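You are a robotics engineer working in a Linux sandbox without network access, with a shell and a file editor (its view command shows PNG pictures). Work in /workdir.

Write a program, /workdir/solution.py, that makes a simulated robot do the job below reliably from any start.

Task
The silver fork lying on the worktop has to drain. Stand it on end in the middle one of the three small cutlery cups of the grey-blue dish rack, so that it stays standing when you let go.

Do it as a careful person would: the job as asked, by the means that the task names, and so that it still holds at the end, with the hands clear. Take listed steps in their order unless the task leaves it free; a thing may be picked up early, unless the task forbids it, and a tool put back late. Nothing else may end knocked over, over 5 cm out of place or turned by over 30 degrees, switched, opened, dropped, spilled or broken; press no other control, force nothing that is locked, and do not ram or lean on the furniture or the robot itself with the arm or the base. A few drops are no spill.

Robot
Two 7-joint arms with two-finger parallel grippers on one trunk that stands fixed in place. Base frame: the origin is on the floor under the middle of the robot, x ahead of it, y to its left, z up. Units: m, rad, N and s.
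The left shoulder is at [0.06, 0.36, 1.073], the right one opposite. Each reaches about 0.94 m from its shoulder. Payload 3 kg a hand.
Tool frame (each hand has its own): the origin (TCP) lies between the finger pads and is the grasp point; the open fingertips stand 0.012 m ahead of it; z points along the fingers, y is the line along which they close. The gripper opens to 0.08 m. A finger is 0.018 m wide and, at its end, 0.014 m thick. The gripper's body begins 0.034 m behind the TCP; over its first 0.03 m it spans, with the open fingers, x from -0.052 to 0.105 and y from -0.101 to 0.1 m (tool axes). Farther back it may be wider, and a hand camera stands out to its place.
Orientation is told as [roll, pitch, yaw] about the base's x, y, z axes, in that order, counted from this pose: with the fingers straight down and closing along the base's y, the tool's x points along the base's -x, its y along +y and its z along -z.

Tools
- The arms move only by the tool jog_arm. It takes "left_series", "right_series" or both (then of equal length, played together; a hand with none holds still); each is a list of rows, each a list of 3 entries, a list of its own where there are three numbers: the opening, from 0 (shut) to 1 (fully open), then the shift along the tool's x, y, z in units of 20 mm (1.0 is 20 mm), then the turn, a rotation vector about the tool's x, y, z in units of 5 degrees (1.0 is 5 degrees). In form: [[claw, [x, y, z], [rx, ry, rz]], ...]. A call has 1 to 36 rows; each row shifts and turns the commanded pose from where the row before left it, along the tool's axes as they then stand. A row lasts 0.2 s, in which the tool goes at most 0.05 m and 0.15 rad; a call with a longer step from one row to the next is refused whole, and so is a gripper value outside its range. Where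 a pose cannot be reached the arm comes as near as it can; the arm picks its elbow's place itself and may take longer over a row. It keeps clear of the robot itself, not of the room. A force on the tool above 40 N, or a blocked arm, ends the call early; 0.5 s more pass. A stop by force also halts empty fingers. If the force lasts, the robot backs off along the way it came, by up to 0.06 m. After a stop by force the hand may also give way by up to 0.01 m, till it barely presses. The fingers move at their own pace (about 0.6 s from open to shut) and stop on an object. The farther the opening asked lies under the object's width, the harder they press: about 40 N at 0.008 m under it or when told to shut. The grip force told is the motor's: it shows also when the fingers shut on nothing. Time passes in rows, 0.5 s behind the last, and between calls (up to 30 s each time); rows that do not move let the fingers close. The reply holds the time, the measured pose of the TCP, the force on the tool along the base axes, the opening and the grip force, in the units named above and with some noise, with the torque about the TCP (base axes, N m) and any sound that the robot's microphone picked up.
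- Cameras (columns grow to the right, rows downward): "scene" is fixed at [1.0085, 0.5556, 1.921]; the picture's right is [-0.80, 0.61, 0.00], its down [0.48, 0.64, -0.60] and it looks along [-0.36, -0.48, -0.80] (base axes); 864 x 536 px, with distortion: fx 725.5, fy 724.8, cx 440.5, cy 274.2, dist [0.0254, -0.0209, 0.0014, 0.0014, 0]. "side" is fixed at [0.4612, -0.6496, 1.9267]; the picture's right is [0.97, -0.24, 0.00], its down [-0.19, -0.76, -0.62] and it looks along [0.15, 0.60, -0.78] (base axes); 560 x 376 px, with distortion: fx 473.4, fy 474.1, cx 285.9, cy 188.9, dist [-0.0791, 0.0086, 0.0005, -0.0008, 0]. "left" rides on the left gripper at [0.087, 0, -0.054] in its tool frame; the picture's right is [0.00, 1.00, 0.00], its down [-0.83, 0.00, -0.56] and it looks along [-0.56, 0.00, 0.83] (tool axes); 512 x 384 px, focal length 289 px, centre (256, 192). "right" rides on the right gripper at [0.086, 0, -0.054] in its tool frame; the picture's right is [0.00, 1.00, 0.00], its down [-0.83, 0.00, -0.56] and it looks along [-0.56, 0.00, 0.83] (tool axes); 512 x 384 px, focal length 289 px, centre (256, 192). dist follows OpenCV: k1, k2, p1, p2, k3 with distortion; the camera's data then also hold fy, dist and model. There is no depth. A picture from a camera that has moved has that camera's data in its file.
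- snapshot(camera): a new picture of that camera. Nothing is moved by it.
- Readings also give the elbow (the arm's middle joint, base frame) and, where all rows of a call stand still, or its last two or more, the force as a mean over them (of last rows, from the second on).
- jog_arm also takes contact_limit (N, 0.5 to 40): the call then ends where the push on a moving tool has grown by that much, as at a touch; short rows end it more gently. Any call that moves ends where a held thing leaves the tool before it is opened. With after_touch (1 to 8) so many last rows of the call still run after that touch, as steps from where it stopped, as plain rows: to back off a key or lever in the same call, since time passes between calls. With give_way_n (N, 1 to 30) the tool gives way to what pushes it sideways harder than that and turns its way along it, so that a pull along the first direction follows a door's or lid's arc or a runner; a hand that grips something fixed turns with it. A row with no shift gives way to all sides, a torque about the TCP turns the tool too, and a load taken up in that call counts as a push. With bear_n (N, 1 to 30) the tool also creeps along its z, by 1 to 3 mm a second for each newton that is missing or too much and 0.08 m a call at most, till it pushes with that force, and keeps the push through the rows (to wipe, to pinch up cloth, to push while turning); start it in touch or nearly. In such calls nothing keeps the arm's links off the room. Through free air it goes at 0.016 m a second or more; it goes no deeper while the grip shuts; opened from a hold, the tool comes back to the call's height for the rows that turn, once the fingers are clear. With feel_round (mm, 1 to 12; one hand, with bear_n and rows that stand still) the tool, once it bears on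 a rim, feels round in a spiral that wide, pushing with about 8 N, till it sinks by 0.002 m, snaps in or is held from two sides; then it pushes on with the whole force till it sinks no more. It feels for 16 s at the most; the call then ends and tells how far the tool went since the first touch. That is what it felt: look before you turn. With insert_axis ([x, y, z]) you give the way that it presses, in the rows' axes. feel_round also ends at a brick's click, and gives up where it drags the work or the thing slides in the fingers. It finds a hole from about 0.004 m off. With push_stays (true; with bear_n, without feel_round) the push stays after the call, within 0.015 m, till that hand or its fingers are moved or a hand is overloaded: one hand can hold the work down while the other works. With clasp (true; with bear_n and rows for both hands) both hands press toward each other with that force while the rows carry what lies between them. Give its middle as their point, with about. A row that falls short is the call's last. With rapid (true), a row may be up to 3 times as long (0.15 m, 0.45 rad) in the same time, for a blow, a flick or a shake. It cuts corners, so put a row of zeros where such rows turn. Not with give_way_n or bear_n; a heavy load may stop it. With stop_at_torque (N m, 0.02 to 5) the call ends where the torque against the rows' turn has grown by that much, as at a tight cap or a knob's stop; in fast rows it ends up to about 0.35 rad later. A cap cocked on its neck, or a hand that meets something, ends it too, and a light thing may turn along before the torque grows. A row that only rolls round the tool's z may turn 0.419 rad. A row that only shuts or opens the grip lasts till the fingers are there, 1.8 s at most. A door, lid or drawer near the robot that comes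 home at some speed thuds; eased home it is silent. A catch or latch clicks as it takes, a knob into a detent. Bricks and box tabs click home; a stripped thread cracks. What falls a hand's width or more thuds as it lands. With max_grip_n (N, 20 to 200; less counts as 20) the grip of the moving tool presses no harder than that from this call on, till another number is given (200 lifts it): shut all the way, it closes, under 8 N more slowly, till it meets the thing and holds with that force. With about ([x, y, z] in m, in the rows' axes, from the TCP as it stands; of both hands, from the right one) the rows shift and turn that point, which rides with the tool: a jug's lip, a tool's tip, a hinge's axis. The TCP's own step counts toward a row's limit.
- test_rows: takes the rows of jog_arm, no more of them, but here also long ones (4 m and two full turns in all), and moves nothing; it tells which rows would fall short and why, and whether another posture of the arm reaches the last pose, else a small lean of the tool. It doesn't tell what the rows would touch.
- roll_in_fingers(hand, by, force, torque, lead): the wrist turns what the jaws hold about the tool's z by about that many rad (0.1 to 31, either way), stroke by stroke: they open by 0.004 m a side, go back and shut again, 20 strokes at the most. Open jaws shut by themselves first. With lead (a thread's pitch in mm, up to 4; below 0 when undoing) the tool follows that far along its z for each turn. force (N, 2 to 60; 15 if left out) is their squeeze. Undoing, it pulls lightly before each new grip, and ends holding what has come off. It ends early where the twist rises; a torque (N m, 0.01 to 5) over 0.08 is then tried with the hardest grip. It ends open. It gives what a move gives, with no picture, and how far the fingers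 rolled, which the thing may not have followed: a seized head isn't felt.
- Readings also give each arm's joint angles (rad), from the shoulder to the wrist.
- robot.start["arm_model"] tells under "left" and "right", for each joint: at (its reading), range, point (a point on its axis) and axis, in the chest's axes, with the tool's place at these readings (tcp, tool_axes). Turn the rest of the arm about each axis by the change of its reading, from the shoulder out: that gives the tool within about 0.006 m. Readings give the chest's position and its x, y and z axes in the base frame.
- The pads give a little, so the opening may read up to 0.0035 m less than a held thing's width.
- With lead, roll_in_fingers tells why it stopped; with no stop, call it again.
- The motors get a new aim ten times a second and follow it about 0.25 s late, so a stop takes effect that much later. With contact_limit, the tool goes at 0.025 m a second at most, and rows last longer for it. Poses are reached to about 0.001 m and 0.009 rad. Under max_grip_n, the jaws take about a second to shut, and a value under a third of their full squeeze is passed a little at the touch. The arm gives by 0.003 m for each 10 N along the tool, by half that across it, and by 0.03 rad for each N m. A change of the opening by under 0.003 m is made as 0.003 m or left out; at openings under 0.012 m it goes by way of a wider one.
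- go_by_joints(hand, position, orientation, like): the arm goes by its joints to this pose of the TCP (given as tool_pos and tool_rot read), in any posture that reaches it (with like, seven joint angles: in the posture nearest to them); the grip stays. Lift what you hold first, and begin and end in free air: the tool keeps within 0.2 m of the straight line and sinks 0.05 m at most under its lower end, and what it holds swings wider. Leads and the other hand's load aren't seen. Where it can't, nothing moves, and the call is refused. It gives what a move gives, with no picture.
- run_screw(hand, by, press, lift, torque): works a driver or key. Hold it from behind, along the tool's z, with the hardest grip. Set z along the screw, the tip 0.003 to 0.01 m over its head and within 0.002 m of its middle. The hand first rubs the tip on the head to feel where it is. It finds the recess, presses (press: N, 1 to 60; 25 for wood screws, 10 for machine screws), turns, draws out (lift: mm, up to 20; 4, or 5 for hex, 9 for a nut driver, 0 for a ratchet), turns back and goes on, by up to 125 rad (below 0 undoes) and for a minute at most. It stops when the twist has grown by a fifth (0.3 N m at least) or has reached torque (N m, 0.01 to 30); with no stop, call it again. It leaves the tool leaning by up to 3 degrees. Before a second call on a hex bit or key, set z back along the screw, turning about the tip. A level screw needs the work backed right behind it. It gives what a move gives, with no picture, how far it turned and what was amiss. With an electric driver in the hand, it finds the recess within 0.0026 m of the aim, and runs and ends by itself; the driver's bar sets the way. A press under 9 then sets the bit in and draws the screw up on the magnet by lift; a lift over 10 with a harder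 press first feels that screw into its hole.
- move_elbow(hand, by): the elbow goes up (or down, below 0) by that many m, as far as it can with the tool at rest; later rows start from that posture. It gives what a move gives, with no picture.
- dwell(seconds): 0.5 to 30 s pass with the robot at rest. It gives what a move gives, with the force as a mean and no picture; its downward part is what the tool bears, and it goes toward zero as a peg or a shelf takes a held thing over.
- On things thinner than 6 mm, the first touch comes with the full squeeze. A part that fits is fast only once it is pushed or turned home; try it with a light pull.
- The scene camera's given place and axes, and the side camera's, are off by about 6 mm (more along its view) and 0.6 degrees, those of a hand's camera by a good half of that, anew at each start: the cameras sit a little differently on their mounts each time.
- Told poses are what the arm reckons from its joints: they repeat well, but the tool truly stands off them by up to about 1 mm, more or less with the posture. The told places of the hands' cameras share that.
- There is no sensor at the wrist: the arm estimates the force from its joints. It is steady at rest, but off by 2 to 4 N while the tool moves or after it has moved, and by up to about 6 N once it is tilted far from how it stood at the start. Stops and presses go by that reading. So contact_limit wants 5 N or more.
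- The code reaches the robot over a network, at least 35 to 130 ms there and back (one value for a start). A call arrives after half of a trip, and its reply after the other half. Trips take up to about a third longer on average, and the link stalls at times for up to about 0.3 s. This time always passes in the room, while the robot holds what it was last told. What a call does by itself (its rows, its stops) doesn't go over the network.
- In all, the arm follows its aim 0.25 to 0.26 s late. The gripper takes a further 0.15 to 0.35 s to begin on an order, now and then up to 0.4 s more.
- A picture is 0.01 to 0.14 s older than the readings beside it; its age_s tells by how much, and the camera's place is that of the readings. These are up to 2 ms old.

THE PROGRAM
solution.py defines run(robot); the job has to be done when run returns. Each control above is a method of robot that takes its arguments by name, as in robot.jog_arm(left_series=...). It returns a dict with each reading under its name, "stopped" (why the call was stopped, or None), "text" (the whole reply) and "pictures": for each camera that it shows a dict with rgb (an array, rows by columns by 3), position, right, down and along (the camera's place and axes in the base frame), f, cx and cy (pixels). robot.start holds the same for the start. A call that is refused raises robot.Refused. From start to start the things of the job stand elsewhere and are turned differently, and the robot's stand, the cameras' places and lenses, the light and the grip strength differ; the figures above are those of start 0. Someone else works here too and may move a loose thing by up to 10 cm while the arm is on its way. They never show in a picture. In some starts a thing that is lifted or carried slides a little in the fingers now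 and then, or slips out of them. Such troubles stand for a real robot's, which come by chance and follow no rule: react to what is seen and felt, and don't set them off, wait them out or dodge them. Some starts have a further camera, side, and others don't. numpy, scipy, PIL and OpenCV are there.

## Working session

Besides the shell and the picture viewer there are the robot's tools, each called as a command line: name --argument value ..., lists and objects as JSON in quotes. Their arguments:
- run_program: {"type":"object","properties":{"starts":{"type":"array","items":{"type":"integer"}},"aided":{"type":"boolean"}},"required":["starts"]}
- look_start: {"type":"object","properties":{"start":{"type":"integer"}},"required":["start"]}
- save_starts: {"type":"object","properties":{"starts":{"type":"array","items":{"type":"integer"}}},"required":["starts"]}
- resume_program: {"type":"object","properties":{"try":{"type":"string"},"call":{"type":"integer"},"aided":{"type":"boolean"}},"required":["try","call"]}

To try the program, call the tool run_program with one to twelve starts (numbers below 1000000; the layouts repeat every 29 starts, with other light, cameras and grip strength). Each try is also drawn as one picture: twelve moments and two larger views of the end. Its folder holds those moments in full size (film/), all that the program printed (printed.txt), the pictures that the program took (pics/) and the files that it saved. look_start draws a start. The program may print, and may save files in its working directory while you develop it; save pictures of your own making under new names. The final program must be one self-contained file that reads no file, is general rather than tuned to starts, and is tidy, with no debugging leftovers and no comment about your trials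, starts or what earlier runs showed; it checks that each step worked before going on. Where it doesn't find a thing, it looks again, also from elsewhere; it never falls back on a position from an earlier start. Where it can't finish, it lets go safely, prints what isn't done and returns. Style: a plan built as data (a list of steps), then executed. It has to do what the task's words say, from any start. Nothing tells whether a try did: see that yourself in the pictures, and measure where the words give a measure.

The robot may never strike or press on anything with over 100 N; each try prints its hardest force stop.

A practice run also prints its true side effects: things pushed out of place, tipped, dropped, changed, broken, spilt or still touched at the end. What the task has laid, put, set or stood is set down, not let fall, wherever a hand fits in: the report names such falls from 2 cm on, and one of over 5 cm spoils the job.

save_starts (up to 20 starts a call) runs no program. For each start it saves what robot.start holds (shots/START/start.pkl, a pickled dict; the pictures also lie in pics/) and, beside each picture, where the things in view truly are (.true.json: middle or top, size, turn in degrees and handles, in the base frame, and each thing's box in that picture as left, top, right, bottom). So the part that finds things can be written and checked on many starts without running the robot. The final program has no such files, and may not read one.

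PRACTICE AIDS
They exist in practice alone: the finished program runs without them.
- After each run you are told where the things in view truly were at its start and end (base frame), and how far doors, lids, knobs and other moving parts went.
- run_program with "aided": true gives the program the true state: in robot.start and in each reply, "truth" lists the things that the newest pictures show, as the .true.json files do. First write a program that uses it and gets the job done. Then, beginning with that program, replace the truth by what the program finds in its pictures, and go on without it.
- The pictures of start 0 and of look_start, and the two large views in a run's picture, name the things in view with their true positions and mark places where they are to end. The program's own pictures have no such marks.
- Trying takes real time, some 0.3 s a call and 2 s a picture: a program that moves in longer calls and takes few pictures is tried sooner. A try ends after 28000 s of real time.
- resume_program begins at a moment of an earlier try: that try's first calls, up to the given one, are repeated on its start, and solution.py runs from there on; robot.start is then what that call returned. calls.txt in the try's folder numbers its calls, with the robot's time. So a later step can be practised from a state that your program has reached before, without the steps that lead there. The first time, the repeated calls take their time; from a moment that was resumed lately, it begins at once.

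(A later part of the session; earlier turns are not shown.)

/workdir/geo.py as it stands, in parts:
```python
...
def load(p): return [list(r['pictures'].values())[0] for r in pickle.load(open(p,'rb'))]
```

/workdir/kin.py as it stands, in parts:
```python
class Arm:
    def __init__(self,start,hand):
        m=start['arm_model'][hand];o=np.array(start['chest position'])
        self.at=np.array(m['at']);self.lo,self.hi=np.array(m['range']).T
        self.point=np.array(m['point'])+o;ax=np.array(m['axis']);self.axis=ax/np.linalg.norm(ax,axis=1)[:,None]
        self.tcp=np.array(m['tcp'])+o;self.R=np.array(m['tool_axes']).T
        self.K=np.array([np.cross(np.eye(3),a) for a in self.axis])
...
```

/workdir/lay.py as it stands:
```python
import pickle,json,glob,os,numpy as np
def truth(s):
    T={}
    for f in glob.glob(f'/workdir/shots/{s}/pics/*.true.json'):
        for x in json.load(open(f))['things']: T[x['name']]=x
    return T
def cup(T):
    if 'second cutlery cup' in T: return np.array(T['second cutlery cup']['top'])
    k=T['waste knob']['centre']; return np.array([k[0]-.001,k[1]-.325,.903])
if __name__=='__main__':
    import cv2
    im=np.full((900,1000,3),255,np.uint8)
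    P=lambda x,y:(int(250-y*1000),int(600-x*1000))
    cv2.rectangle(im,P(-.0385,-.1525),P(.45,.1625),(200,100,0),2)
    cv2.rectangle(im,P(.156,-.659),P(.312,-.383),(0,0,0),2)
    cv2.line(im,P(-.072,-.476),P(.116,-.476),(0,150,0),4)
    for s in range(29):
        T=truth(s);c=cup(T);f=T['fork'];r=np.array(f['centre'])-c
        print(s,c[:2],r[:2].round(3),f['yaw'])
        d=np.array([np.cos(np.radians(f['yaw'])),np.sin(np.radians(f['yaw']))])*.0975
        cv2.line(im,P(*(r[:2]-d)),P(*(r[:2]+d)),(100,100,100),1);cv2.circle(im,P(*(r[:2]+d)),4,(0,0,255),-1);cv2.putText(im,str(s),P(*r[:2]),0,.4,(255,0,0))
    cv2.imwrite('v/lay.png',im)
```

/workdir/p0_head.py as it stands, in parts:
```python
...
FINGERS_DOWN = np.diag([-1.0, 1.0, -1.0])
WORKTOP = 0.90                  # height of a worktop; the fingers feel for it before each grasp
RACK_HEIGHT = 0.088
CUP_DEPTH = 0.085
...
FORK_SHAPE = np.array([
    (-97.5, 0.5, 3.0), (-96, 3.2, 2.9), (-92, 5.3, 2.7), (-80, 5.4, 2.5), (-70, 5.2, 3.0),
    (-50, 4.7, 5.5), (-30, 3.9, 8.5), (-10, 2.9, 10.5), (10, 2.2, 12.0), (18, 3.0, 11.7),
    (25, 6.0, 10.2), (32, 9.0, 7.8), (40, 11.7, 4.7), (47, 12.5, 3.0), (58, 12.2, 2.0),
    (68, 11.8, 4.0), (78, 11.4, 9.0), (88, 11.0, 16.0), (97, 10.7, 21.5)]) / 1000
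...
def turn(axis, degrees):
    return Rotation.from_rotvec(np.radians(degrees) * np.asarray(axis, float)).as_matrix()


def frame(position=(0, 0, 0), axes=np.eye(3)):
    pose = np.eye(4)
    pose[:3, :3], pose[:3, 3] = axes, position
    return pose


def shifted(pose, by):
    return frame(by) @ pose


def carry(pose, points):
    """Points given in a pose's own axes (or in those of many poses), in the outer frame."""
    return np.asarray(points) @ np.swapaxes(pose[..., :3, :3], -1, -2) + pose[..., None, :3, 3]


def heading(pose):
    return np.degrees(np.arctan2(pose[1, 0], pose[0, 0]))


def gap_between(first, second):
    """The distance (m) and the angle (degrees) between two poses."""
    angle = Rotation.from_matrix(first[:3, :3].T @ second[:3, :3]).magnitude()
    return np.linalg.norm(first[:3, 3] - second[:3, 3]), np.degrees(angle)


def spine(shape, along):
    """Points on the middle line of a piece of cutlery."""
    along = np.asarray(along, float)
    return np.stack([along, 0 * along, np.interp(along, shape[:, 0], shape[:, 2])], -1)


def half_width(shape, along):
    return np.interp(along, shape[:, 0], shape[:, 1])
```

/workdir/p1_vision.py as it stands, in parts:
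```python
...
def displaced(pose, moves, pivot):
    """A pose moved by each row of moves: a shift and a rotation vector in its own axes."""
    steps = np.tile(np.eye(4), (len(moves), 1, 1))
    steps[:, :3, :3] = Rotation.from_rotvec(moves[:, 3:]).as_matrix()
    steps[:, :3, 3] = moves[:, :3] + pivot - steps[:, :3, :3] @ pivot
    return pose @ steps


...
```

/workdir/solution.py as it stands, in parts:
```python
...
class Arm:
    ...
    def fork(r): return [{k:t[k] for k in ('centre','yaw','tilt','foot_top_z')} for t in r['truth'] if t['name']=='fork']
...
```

```bash
cd /workdir && cat > p2_motion.py <<'EOF'


# ---------------------------------------------------------------- arms and room

# A box with rounded upright edges.
Box = namedtuple("Box", "pose half rounding")

# The hand as rows of balls in its tool frame, in mm: from, to, radius.
HAND_ROWS = (
    ((0, -82, -55), (0, 82, -55), 23), ((0, -74, -83), (0, 74, -83), 32),
    ((9, -92, -44), (9, 92, -44), 12), ((-9, -92, -44), (-9, 92, -44), 12),
    ((-38, 0, -51), (-38, 0, -64), 21), ((92, 0, -60), (92, 0, -60), 25),
    ((35, 0, -87), (70, 0, -72), 16), ((0, -60, -120), (0, 60, -115), 30),
    ((0, 0, -135), (0, 0, -250), 50))
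RESTING = np.array([0.3, 0.3, 0.0, 1.7, 0.0, 1.1, 0.0])
SEEDS = np.array([np.r_[RESTING[:4], roll, bend, twist] for twist in (-3.0, -1.5, 0.0, 1.5)
                  for roll, bend in ((0.0, 1.1), (-1.2, 0.6))])


def box(pose, low, high, rounding=0.0):
    low, high = np.array(low), np.array(high)
    return Box(pose @ frame((low + high) / 2), (high - low) / 2, rounding)


def ball_rows(rows):
    """Balls (x, y, z, radius), in m, that fill rows given in mm."""
    balls = []
    for first, last, radius in rows:
        count = 1 + int(np.ceil(np.linalg.norm(np.subtract(last, first)) / (1.2 * radius)))
        balls.append(np.c_[np.linspace(first, last, count), np.full(count, radius)])
    return np.vstack(balls) / 1000


def finger_balls(opening):
    side = 500 * opening
    return ball_rows([((0, sign * (side + 7), 4), (0, sign * (side + 16), -28), 11)
                      for sign in (-1, 1)])


def fork_balls(pose):
    along = np.linspace(-0.092, 0.092, 13)
    return np.c_[carry(pose, spine(FORK_SHAPE, along)), half_width(FORK_SHAPE, along) + 0.002]


def placed(balls, poses):
    centres = carry(poses, balls[:, :3])
    return np.concatenate([centres, np.broadcast_to(balls[:, 3:], centres[..., :1].shape)], -1)


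def clearance(balls, boxes):
    """The least gap between each set of balls and any of the boxes."""
    def outside(first, second):
        return (np.hypot(np.maximum(first, 0), np.maximum(second, 0))
                + np.minimum(np.maximum(first, second), 0))

    least = np.full(balls.shape[:-2], np.inf)
    for pose, half, rounding in boxes:
        excess = np.abs((balls[..., :3] - pose[:3, 3]) @ pose[:3, :3]) - half
        level = outside(excess[..., 0] + rounding, excess[..., 1] + rounding) - rounding
        least = np.minimum(least, (outside(level, excess[..., 2]) - balls[..., 3]).min(-1))
    return least


HAND_BALLS = ball_rows(HAND_ROWS)


class Arm:
    """The kinematics and the bulk of one arm; its methods take many postures at once."""

    def __init__(self, start, hand):
        model = start["arm_model"][hand]
        chest = frame(start["chest position"], np.transpose(start["chest axes"]))
        self.zero = np.array(model["at"])
        self.low, self.high = np.transpose(model["range"])
        self.points = carry(chest, model["point"])
        self.axes = np.array(model["axis"]) @ chest[:3, :3].T
        self.tool = chest @ frame(model["tcp"], np.transpose(model["tool_axes"]))

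    def forward(self, postures):
        """The tool's poses, and the places and axes of the joints."""
        chain = np.tile(np.eye(4), (len(postures), 1, 1))
        points, axes = [], []
        for angles, point, axis in zip((postures - self.zero).T, self.points, self.axes):
            points.append(chain[:, :3, :3] @ point + chain[:, :3, 3])
            axes.append(chain[:, :3, :3] @ axis)
            chain = displaced(chain, np.outer(angles, np.r_[0, 0, 0, axis]), point)
        return chain @ self.tool, np.stack(points, 1), np.stack(axes, 1)

    def strain(self, postures):
        """Where each joint stands in its range, from -1 to 1."""
        return (2 * postures - self.low - self.high) / (self.high - self.low)

    def solve(self, poses, postures, rounds=50):
        """Postures that reach the poses, found from these first guesses, and whether they do."""
        for remaining in range(rounds, 0, -1):
            tools, points, axes = self.forward(postures)
            twist = Rotation.from_matrix(poses[..., :3, :3] @ tools[:, :3, :3].swapaxes(1, 2))
            error = np.c_[4 * (poses[..., :3, 3] - tools[:, :3, 3]), twist.as_rotvec()]
            columns = np.dstack([4 * np.cross(axes, tools[:, None, :3, 3] - points), axes])
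            jacobian = columns.swapaxes(1, 2)
            strain = self.strain(postures)[..., None]
            ease = -(0.05 * strain + 0.3 * strain ** 7) * (remaining > 8)
            step = ease + columns @ np.linalg.solve(jacobian @ columns + 0.004 * np.eye(6),
                                                    error[..., None] - jacobian @ ease)
            step /= np.maximum(1, np.abs(step).max(1, keepdims=True) / 0.3)
            postures = np.clip(postures + step[..., 0], self.low + 0.12, self.high - 0.12)
        return postures, np.linalg.norm(error, axis=1) < 0.004

    def reach(self, poses, near):
        """For each pose, an easy posture close to the one given, and whether there is any."""
        seeds = np.vstack([near, SEEDS])
        postures, reached = self.solve(np.repeat(poses, len(seeds), 0),
                                       np.tile(seeds, (len(poses), 1)))
        cost = (0.2 * np.linalg.norm(postures - near, axis=1) + 100 * ~reached
                + np.linalg.norm((postures - RESTING)[:, :5], axis=1)
                + 2 * np.sum(self.strain(postures) ** 8, 1) + 3 * (postures[:, 5] < 0.25))
        best = cost.reshape(-1, len(seeds)).argmin(1) + len(seeds) * np.arange(len(poses))
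        return postures[best], reached[best]

    def bulk(self, postures):
        """The tool's poses, and balls that cover the hand without its fingers, and the forearm."""
        tools, points, _ = self.forward(postures)
        forearm = np.linspace(points[:, 3], points[:, 4], 6, axis=1)
        forearm = np.dstack([forearm, np.full(forearm.shape[:2], 0.08)])
        return tools, np.concatenate([placed(HAND_BALLS, tools), forearm], 1)


class Room:
    """What has been found so far, and the space that it takes."""

    def __init__(self):
        self.rack = self.toaster = self.spoon = self.fork = None

    def fixtures(self):
        """The worktop, the wall behind it and the space of the wall cupboards."""
        if self.rack is None:
            return [box(frame(), (0, -2, 0), (2, 2, WORKTOP + 0.15))]
        foot = frame((*self.rack[:2, 3], WORKTOP))
        return [box(foot, (-0.13, -2, -1), (1, 2, 0)), box(foot, (0.34, -2, 0), (1, 2, 2)),
                box(foot, (0.15, -2, 0.47), (1, 2, 2))]

    def things(self):
        shapes = ((self.rack, (-0.039, -0.153, -RACK_HEIGHT), (0.45, 0.163, 0), 0.028),
                  (self.toaster, (-0.003, -0.215, -0.105), (0.16, 0.066, 0.085), 0.015),
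                  (self.spoon, (-0.095, -0.007, 0), (0.04, 0.007, 0.018), 0.005),
                  (self.spoon, (0.035, -0.02, 0), (0.095, 0.02, 0.018), 0.015))
        return [box(*shape) for shape in shapes if shape[0] is not None]

    def gaps(self, arm, postures, tips, touching=False):
        """The room left in each posture; tips are the balls of the fingers and their load."""
        tools, bulk = arm.bulk(postures)
        everything = self.things() + self.fixtures()
        return np.minimum(clearance(bulk, everything),
                          clearance(placed(tips, tools), self.things() if touching else everything))


def find_route(arm, room, first, last, tips, margin=0.025):
    """Postures that lead from the first to the last with room to spare, or None.

    Stops on the way keep the tool near the straight line, or on an arch over it.
    """
    ends = arm.forward(np.array([first, last]))[0][:, :3, 3]
    fewest = int(np.abs(last - first).max() / 1.0) + 1
    routes = []
    for legs, rise in ((fewest, 0), (fewest + 1, 0.04), (fewest + 2, 0.08), (fewest + 3, 0.14)):
        share = np.linspace(0, 1, legs + 1)[:, None]
        stops = first + share * (last - first)
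        poses = arm.forward(stops)[0]
        poses[:, :3, 3] = ends[0] + share * (ends[1] - ends[0]) + rise * (Z - X / 4)
        stops[1:-1] = arm.solve(poses, stops, 14)[0][1:-1]
        path = np.linspace(stops[:-1], stops[1:], 14, axis=1).reshape(-1, 7)
        gaps = room.gaps(arm, path, tips)
        if gaps.min() >= min(margin, gaps[0] - 0.004, gaps[-1] - 0.004):
            return stops[1:]
        routes.append((gaps.min(), stops[1:]))
    gap, stops = max(routes, key=lambda route: route[0])
    return stops if gap > 0.004 else None
EOF
cat > p3_plan.py <<'EOF'


# ---------------------------------------------------------------- planning

Step = namedtuple("Step", "action arguments", defaults=[()])

# Where along the fork the fingers take it, which end the hand's camera is over (1: the tines,
# -1: the handle), and by how many degrees the hand leans away from that end.
Grip = namedtuple("Grip", "along facing tilt")

HOVER = 0.07                    # height of the look before a grasp
LIFT = 0.035                    # height at which the fork is moved over the worktop


def face_up(fork):
    return fork[2, 2] > 0


def opening_for(grip):
    return 2 * half_width(FORK_SHAPE, grip.along) + 0.018


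def tips_down(place, bearing, tilt):
    """The tool's pose with the fingertips on the worktop and the camera toward a bearing."""
    axes = turn(Z, bearing + 180) @ turn(Y, tilt) @ FINGERS_DOWN
    height = WORKTOP + 0.012 * abs(axes[2, 2]) + 0.009 * abs(axes[2, 0])
    return frame((*place[:2], height), axes)


def grasp_pose(fork, grip):
    place = carry(fork, spine(FORK_SHAPE, [grip.along]))[0]
    return tips_down(place, heading(fork) + 90 * (1 - grip.facing), grip.tilt)


def standing_pose(rack, in_hand, bearing=5):
    """The tool's pose at which the held fork stands upright on the floor of the middle cup."""
    facing = np.sign(in_hand[0, 0])
    down = facing * in_hand[:3, 0]
    across = Y - down[1] * down
    across /= np.linalg.norm(across)
    axes = turn(Z, heading(rack) + bearing) @ np.array([np.cross(down, across), across, -down])
    low_part = carry(in_hand, spine(FORK_SHAPE, facing * np.linspace(0.03, 0.097, 12))) @ axes.T
    middle = (low_part.min(0) + low_part.max(0)) / 2
    return frame(rack[:3, 3] - (*middle[:2], low_part[:, 2].min() + CUP_DEPTH), axes)


def standing_grips(fork):
    """Grips that leave enough of the fork free to reach the cup's floor, the best first."""
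    holds = ((-0.03, 1), (-0.045, 1)) if face_up(fork) else ((0.055, -1),)
    return [Grip(*hold, tilt) for hold in holds for tilt in (30, 23, 16)]


def shifting_grips(fork):
    """Grips that will do to lay the fork elsewhere, the best first."""
    places = (-0.02, -0.04, -0.06, 0.08, -0.075, -0.087) if face_up(fork) else (0.055, 0.075, -0.08)
    return [Grip(along, facing, tilt) for along in places for tilt in (15, 0, 30, -15, 40)
            for facing in (1, -1)]


def room_to_work(arm, room, poses, openings, height=HOVER):
    """For poses on the worktop: the least gap on the way down to each, and the postures above."""
    upper, reached = arm.reach(shifted(poses, height * Z), RESTING)
    lower, follows = arm.solve(poses, upper, 20)
    gaps = [room.gaps(arm, np.linspace(first, last, 4), finger_balls(opening), touching=True).min()
            for first, last, opening in zip(upper, lower, openings)]
    smooth = np.abs(upper - lower).max(1) < 0.6
    return np.where(reached & follows & smooth, gaps, -1), upper


def room_for_grips(arm, room, choices):
    """The same for pairs of a fork's pose and a grip."""
    poses = np.array([grasp_pose(*choice) for choice in choices])
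    return room_to_work(arm, room, poses, [opening_for(grip) for _, grip in choices])


def picking_steps(grip, posture):
    return [Step("open_to", (opening_for(grip),)),
            Step("travel", ("right", posture)),
            Step("close_in", (grip, 0.02)),
            Step("close_in", (grip, 0.006)),
            Step("feel_for_worktop"),
            Step("take_hold", (grip,)),
            Step("rise", (LIFT,))]


def standing_plan(arm, room):
    """Steps that take the fork as it lies and stand it in the cup, if the hand has the room."""
    grips = standing_grips(room.fork)
    gaps, postures = room_for_grips(arm, room, [(room.fork, grip) for grip in grips])
    for grip, gap, posture in zip(grips, gaps, postures):
        if gap > 0.012:
            return picking_steps(grip, posture) + [
                Step("carry_to_cup"), Step("aim_at_cup"), Step("lower_into_cup"),
                Step("let_go"), Step("withdraw"), Step("check_standing")]
    return None


def good_places(arm, room):
    """Poses of the fork on the free worktop beside the rack from which it can be stood up."""
    level = np.linalg.inv(frame((*room.fork[:2, 3], 0), turn(Z, heading(room.fork)))) @ room.fork
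    places = [frame(room.rack[:3, 3] * (1, 1, 0) + (x, y, 0), turn(Z, degrees)) @ level
              for x in (0.02, 0.06) for y in (-0.30, -0.33) for degrees in range(0, 360, 20)]
    places = [place for place in places if clearance(fork_balls(place), room.things()) > 0.025]
    grip = standing_grips(room.fork)[0]
    gaps, postures = room_for_grips(arm, room, [(place, grip) for place in places])
    easy = np.abs(arm.strain(postures)).max(1) < 0.8
    return [place for place, good in zip(places, easy & (gaps > 0.025)) if good]


def shifting_plan(arm, room):
    """Steps that lay the fork where the hand has room to take it well, if it can be gripped."""
    grips = shifting_grips(room.fork)
    gaps, postures = room_for_grips(arm, room, [(room.fork, grip) for grip in grips])
    places = sorted(good_places(arm, room), key=lambda place: gap_between(place, room.fork)[1])
    merit = np.minimum(gaps, 0.015) - 0.0001 * np.arange(len(grips))
    for index in [index for index in np.argsort(-merit) if gaps[index] > 0.003 and places][:10]:
        grip = grips[index]
        in_hand = np.linalg.inv(grasp_pose(room.fork, grip)) @ room.fork
        tips = np.vstack([finger_balls(0.01), fork_balls(in_hand)])
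        first = arm.solve(shifted(grasp_pose(room.fork, grip), LIFT * Z), postures[[index]])[0][0]
        room_there, above = room_for_grips(arm, room, [(place, grip) for place in places])
        for place, gap, posture in zip(places, room_there, above):
            if gap > 0.015 and abs(posture[6] - first[6]) < 3.3:
                last = arm.solve(shifted(grasp_pose(place, grip), LIFT * Z), posture[None])[0][0]
                if find_route(arm, room, first, last, tips) is not None:
                    return picking_steps(grip, postures[index]) + [
                        Step("travel", ("right", last)), Step("lay_down"),
                        Step("let_go"), Step("rise", (HOVER,))]
    return None
EOF
cat > t7.py <<'EOF'
import pickle,time,sys
exec(''.join(open(f).read() for f in ('p0_head.py','p1_vision.py','p2_motion.py','p3_plan.py')))
from lay import truth,cup
np.set_printoptions(precision=2,suppress=True,linewidth=200)
def mkroom(c,f,yaw):
    room=Room();room.rack=frame(c+[0,0,.085]);room.toaster=frame(c*[1,1,0]+[.156,-.447,1.005]);room.spoon=frame(c*[1,1,0]+[.022,-.476,.9])
    room.fork=frame((*f[:2],.9),turn(Z,yaw));return room
if __name__=='__main__':
  for s in range(29):
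    d=pickle.load(open(f'shots/{s}/start.pkl','rb'));T=truth(s);c=cup(T);t=time.time()
    arm=Arm(d,'right');room=mkroom(c,T['fork']['centre'],T['fork']['yaw'])
    p=standing_plan(arm,room);k='direct'
    if p is None: p=shifting_plan(arm,room);k='shift'
    if p is None: print(s,'NONE',time.time()-t);continue
    g=p[2].arguments[0];q=p[1].arguments[1];gap=room_for_grips(arm,room,[(room.fork,g)])[0]
    txt=''
    if k=='direct':
        ih=np.linalg.inv(grasp_pose(room.fork,g))@room.fork;S=standing_pose(room.rack,ih);H=shifted(S,.11*Z)
        q0=arm.solve(shifted(grasp_pose(room.fork,g),LIFT*Z),q[None])[0][0]
        qh,ok=arm.reach(H[None],q0);qs,ok2=arm.solve(S,qh,20);tips=np.vstack([finger_balls(.01),fork_balls(ih)])
        r=find_route(arm,room,q0,qh[0],tips)
        txt=f'{qh[0]} {ok} {ok2} gap {room.gaps(arm,qs,finger_balls(.03))*1e3} legs {None if r is None else len(r)}'
    else:
        P=arm.forward(p[7].arguments[1][None])[0][0];ih=np.linalg.inv(grasp_pose(room.fork,g))@room.fork;F=P@ih;txt=f'to {F[:2,3]-c[:2]} {heading(F):.0f}'
    print(s,T['fork']['yaw'],k,tuple(g),gap*1e3,q,txt,'%.1fs'%(time.time()-t))
EOF
python t7.py
```

```text
0 91.0 direct (-0.03, 1, 30) [19.06] [ 0.24  0.47 -0.05  1.7   0.66  0.99  1.37] [ 1.01  0.77 -0.48  1.16 -0.64  0.48  1.17] [ True] [ True] gap [29.] legs 4 0.3s
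1 124.0 direct (-0.03, 1, 30) [19.06] [0.25 0.44 0.11 1.71 0.5  1.18 1.1 ] [ 1.12  0.61 -0.36  1.34 -0.93  0.62  1.43] [ True] [ True] gap [29.] legs 4 0.3s
2 176.0 direct (-0.03, 1, 23) [21.55] [ 0.21  0.67 -0.03  1.27  0.12  1.59  0.23] [ 1.28  0.69 -0.75  1.42 -0.88  0.36  1.5 ] [ True] [ True] gap [29.44] legs 4 0.3s
3 NONE 1.0377700328826904
4 103.0 direct (-0.03, 1, 30) [19.06] [0.16 0.51 0.01 1.62 0.58 1.13 1.23] [ 1.08  0.62 -0.45  1.38 -0.86  0.49  1.35] [ True] [ True] gap [29.] legs 4 0.3s
5 NONE 1.0206851959228516
6 -14.0 direct (-0.03, 1, 30) [19.06] [ 0.31  0.75  0.04  1.32 -0.5   0.68 -2.24] [ 1.01  0.77 -0.48  1.16 -0.64  0.48  1.17] [ True] [ True] gap [29.] legs 5 0.3s
7 41.0 direct (-0.03, 1, 30) [19.06] [-0.47  0.88  1.01  1.62 -0.85  0.59 -3.09] [ 1.08  0.62 -0.45  1.38 -0.86  0.49  1.35] [ True] [ True] gap [29.] legs 6 0.3s
8 NONE 1.0942895412445068
9 NONE 0.9498674869537354
10 -81.0 direct (-0.03, 1, 30) [16.3] [ 0.65  0.58 -0.03  1.46 -0.46  1.37 -0.95] [ 1.12  0.61 -0.36  1.34 -0.93  0.62  1.43] [ True] [ True] gap [29.] legs 5 0.3s
11 NONE 1.0487945079803467
12 25.0 direct (-0.03, 1, 30) [19.06] [-0.58  0.5   0.84  2.02 -0.68  0.32 -2.87] [ 1.07  0.62 -0.45  1.38 -0.86  0.49  1.35] [ True] [ True] gap [29.] legs 6 0.3s
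13 12.0 direct (-0.03, 1, 30) [19.] [-0.25  0.33  0.48  2.1  -0.55  0.25 -2.68] [ 1.08  0.62 -0.45  1.38 -0.85  0.49  1.35] [ True] [ True] gap [29.] legs 5 0.3s
14 -81.0 direct (-0.03, 1, 23) [12.86] [ 0.56  0.34  0.06  1.82 -0.41  1.19 -0.92] [ 1.03  0.47 -0.27  1.55 -1.35  0.58  1.74] [ True] [False] gap [28.04] legs 5 0.3s
15 NONE 1.0324580669403076
16 NONE 0.9737799167633057
17 -10.0 direct (-0.03, 1, 30) [19.06] [ 0.35  0.45  0.06  1.81 -0.64  0.52 -2.06] [ 0.96  0.96 -0.41  0.81 -0.55  0.65  1.09] [ True] [ True] gap [29.] legs 5 0.3s
18 129.0 direct (-0.03, 1, 30) [19.06] [0.13 0.51 0.09 1.57 0.43 1.33 0.94] [ 1.08  0.62 -0.45  1.38 -0.85  0.49  1.35] [ True] [ True] gap [29.] legs 4 0.3s
19 NONE 1.130307912826538
20 NONE 1.0030970573425293
21 -59.0 direct (-0.03, 1, 30) [19.06] [ 0.42  0.25 -0.01  2.01 -0.67  0.93 -1.27] [ 0.9   0.35 -0.19  1.69 -1.24  0.54  1.6 ] [ True] [ True] gap [29.] legs 4 0.2s
22 76.0 direct (-0.03, 1, 30) [19.06] [ 0.28  0.35 -0.12  1.89  0.74  0.82  1.49] [ 1.01  0.77 -0.48  1.16 -0.64  0.48  1.17] [ True] [ True] gap [29.] legs 4 0.3s
23 NONE 1.0203514099121094
24 NONE 1.0876719951629639
25 -71.0 direct (-0.03, 1, 30) [19.06] [ 0.47  0.23  0.03  2.02 -0.6   1.07 -1.06] [ 0.88  0.35 -0.17  1.69 -1.25  0.54  1.6 ] [ True] [ True] gap [29.] legs 4 0.3s
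26 -64.0 direct (-0.03, 1, 16) [12.41] [ 0.42  0.45  0.01  1.69 -0.33  1.02 -1.42] [ 0.61  0.46  0.13  1.56 -1.76  0.64  1.94] [ True] [False] gap [19.62] legs 6 0.3s
27 NONE 1.0843584537506104
28 89.0 direct (-0.03, 1, 30) [19.06] [ 0.23  0.32 -0.01  1.92  0.68  0.89  1.38] [ 1.07  0.62 -0.45  1.38 -0.85  0.49  1.35] [ True] [ True] gap [29.] legs 4 0.3s
```

```bash
cd /workdir && sed -i 's/easy & (gaps > 0.025))/easy \& (gaps > 0.018))/' p3_plan.py && sed -i 's/qs,ok2=arm.solve(S,qh,20)/qs,ok2=arm.solve(S,qh,40)/; s/txt=f.{qh\[0\]} {ok} {ok2}/txt=f'"'"'{qh[0]} {qs[0]-qh[0]} {ok} {ok2}/' t7.py && python t7.py
```

```text
0 91.0 direct (-0.03, 1, 30) [19.06] [ 0.24  0.47 -0.05  1.7   0.66  0.99  1.37] [ 1.01  0.77 -0.48  1.16 -0.64  0.48  1.17] [ 0.18  0.21 -0.29  0.1   0.24 -0.21  0.04] [ True] [ True] gap [29.] legs 4 0.3s
1 124.0 direct (-0.03, 1, 30) [19.06] [0.25 0.44 0.11 1.71 0.5  1.18 1.1 ] [ 1.12  0.61 -0.36  1.34 -0.93  0.62  1.43] [ 0.26  0.22 -0.4   0.1   0.22 -0.24  0.08] [ True] [ True] gap [29.] legs 4 0.3s
2 176.0 direct (-0.03, 1, 23) [21.55] [ 0.21  0.67 -0.03  1.27  0.12  1.59  0.23] [ 1.28  0.69 -0.75  1.42 -0.88  0.36  1.5 ] [ 0.25  0.43 -0.39  0.12  0.77 -0.26 -0.3 ] [ True] [ True] gap [29.44] legs 4 0.3s
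3 -12.0 shift (-0.087, 1, 30) [14.51] [ 0.55  0.28  0.16  2.02 -0.79  0.66 -1.65] to [ 0.02 -0.3 ] -20 1.5s
4 103.0 direct (-0.03, 1, 30) [19.06] [0.16 0.51 0.01 1.62 0.58 1.13 1.23] [ 1.08  0.62 -0.45  1.38 -0.86  0.49  1.35] [ 0.27  0.27 -0.41  0.1   0.34 -0.26  0.  ] [ True] [ True] gap [29.] legs 4 0.3s
5 -67.0 shift (-0.02, 1, 15) [18.27] [ 0.46  0.8  -0.03  1.11 -0.25  1.26 -1.45] to [ 0.02 -0.33] -60 1.4s
6 -14.0 direct (-0.03, 1, 30) [19.06] [ 0.31  0.75  0.04  1.32 -0.5   0.68 -2.24] [ 1.01  0.77 -0.48  1.16 -0.64  0.48  1.17] [ 0.18  0.21 -0.29  0.1   0.24 -0.21  0.04] [ True] [ True] gap [29.] legs 5 0.2s
7 41.0 direct (-0.03, 1, 30) [19.06] [-0.47  0.88  1.01  1.62 -0.85  0.59 -3.09] [ 1.08  0.62 -0.45  1.38 -0.86  0.49  1.35] [ 0.27  0.27 -0.41  0.1   0.34 -0.26  0.  ] [ True] [ True] gap [29.] legs 6 0.3s
8 -159.0 shift (0.08, 1, 15) [32.35] [0.47 0.51 0.09 1.53 0.   1.36 0.19] to [ 0.02 -0.33] -100 1.3s
9 -158.0 shift (-0.02, 1, 15) [18.75] [ 0.2   0.73 -0.05  1.18 -0.03  1.49 -0.21] to [ 0.02 -0.33] -120 1.4s
10 -81.0 direct (-0.03, 1, 30) [16.3] [ 0.65  0.58 -0.03  1.46 -0.46  1.37 -0.95] [ 1.12  0.61 -0.36  1.34 -0.93  0.62  1.43] [ 0.26  0.22 -0.4   0.1   0.22 -0.24  0.08] [ True] [ True] gap [29.] legs 5 0.3s
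11 -23.0 shift (-0.02, -1, 15) [18.91] [0.35 0.71 0.1  1.23 0.13 1.38 0.8 ] to [ 0.02 -0.3 ] -20 1.3s
12 25.0 direct (-0.03, 1, 30) [19.06] [-0.58  0.5   0.84  2.02 -0.68  0.32 -2.87] [ 1.07  0.62 -0.45  1.38 -0.86  0.49  1.35] [ 0.27  0.27 -0.41  0.1   0.34 -0.26  0.  ] [ True] [ True] gap [29.] legs 6 0.3s
13 12.0 direct (-0.03, 1, 30) [19.] [-0.25  0.33  0.48  2.1  -0.55  0.25 -2.68] [ 1.08  0.62 -0.45  1.38 -0.85  0.49  1.35] [ 0.27  0.27 -0.41  0.1   0.34 -0.26  0.  ] [ True] [ True] gap [29.] legs 5 0.3s
14 -81.0 direct (-0.03, 1, 23) [12.86] [ 0.56  0.34  0.06  1.82 -0.41  1.19 -0.92] [ 1.03  0.47 -0.27  1.55 -1.35  0.58  1.74] [-0.1   0.12  0.13  0.03 -0.26  0.03  0.21] [ True] [False] gap [28.05] legs 5 0.3s
15 NONE 1.4781906604766846
16 -107.0 shift (-0.02, -1, 15) [16.23] [ 0.79  0.92 -0.75  1.14  0.86  1.2   1.87] to [ 0.02 -0.33] -100 1.4s
17 -10.0 direct (-0.03, 1, 30) [19.06] [ 0.35  0.45  0.06  1.81 -0.64  0.52 -2.06] [ 0.96  0.96 -0.41  0.81 -0.55  0.65  1.09] [ 0.11  0.11 -0.21  0.15  0.09 -0.19  0.13] [ True] [ True] gap [29.] legs 5 0.3s
18 129.0 direct (-0.03, 1, 30) [19.06] [0.13 0.51 0.09 1.57 0.43 1.33 0.94] [ 1.08  0.62 -0.45  1.38 -0.85  0.49  1.35] [ 0.27  0.27 -0.41  0.1   0.34 -0.26  0.  ] [ True] [ True] gap [29.] legs 4 0.3s
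19 -162.0 shift (-0.02, 1, 0) [26.] [ 0.17  0.56 -0.05  1.5   0.03  1.08 -0.19] to [ 0.02 -0.33] -120 1.4s
20 153.0 shift (-0.02, -1, 15) [18.58] [ 0.29  0.87  0.06  1.02 -0.27  1.08 -2.24] to [ 0.02 -0.3 ] 120 1.6s
21 -59.0 direct (-0.03, 1, 30) [19.06] [ 0.42  0.25 -0.01  2.01 -0.67  0.93 -1.27] [ 0.9   0.35 -0.19  1.69 -1.24  0.54  1.6 ] [-0.    0.14 -0.01  0.03 -0.25 -0.05  0.32] [ True] [ True] gap [29.] legs 4 0.3s
22 76.0 direct (-0.03, 1, 30) [19.06] [ 0.28  0.35 -0.12  1.89  0.74  0.82  1.49] [ 1.01  0.77 -0.48  1.16 -0.64  0.48  1.17] [ 0.18  0.21 -0.29  0.1   0.24 -0.21  0.04] [ True] [ True] gap [29.] legs 4 0.3s
23 -35.0 shift (-0.02, -1, 15) [20.11] [0.3  0.45 0.1  1.65 0.19 1.19 0.92] to [ 0.02 -0.33] -40 1.5s
24 177.0 shift (-0.02, -1, 15) [22.76] [ 0.09  0.49  0.25  1.69 -0.31  0.74 -2.59] to [ 0.02 -0.3 ] 180 1.5s
25 -71.0 direct (-0.03, 1, 30) [19.06] [ 0.47  0.23  0.03  2.02 -0.6   1.07 -1.06] [ 0.88  0.35 -0.17  1.69 -1.25  0.54  1.6 ] [-0.01  0.13 -0.    0.03 -0.26 -0.04  0.31] [ True] [ True] gap [29.] legs 4 0.3s
26 -64.0 direct (-0.03, 1, 16) [12.41] [ 0.42  0.45  0.01  1.69 -0.33  1.02 -1.42] [ 0.61  0.46  0.13  1.56 -1.76  0.64  1.94] [-0.63  0.4   0.88  0.09 -0.55  0.42  0.01] [ True] [False] gap [20.77] legs 6 0.3s
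27 71.0 shift (0.08, 1, 15) [23.63] [ 0.86  0.81 -0.79  1.35  0.85  1.13  1.83] to [ 0.02 -0.3 ] -180 1.5s
28 89.0 direct (-0.03, 1, 30) [19.06] [ 0.23  0.32 -0.01  1.92  0.68  0.89  1.38] [ 1.07  0.62 -0.45  1.38 -0.85  0.49  1.35] [ 0.27  0.27 -0.41  0.1   0.34 -0.26  0.  ] [ True] [ True] gap [29.] legs 4 0.3s
```

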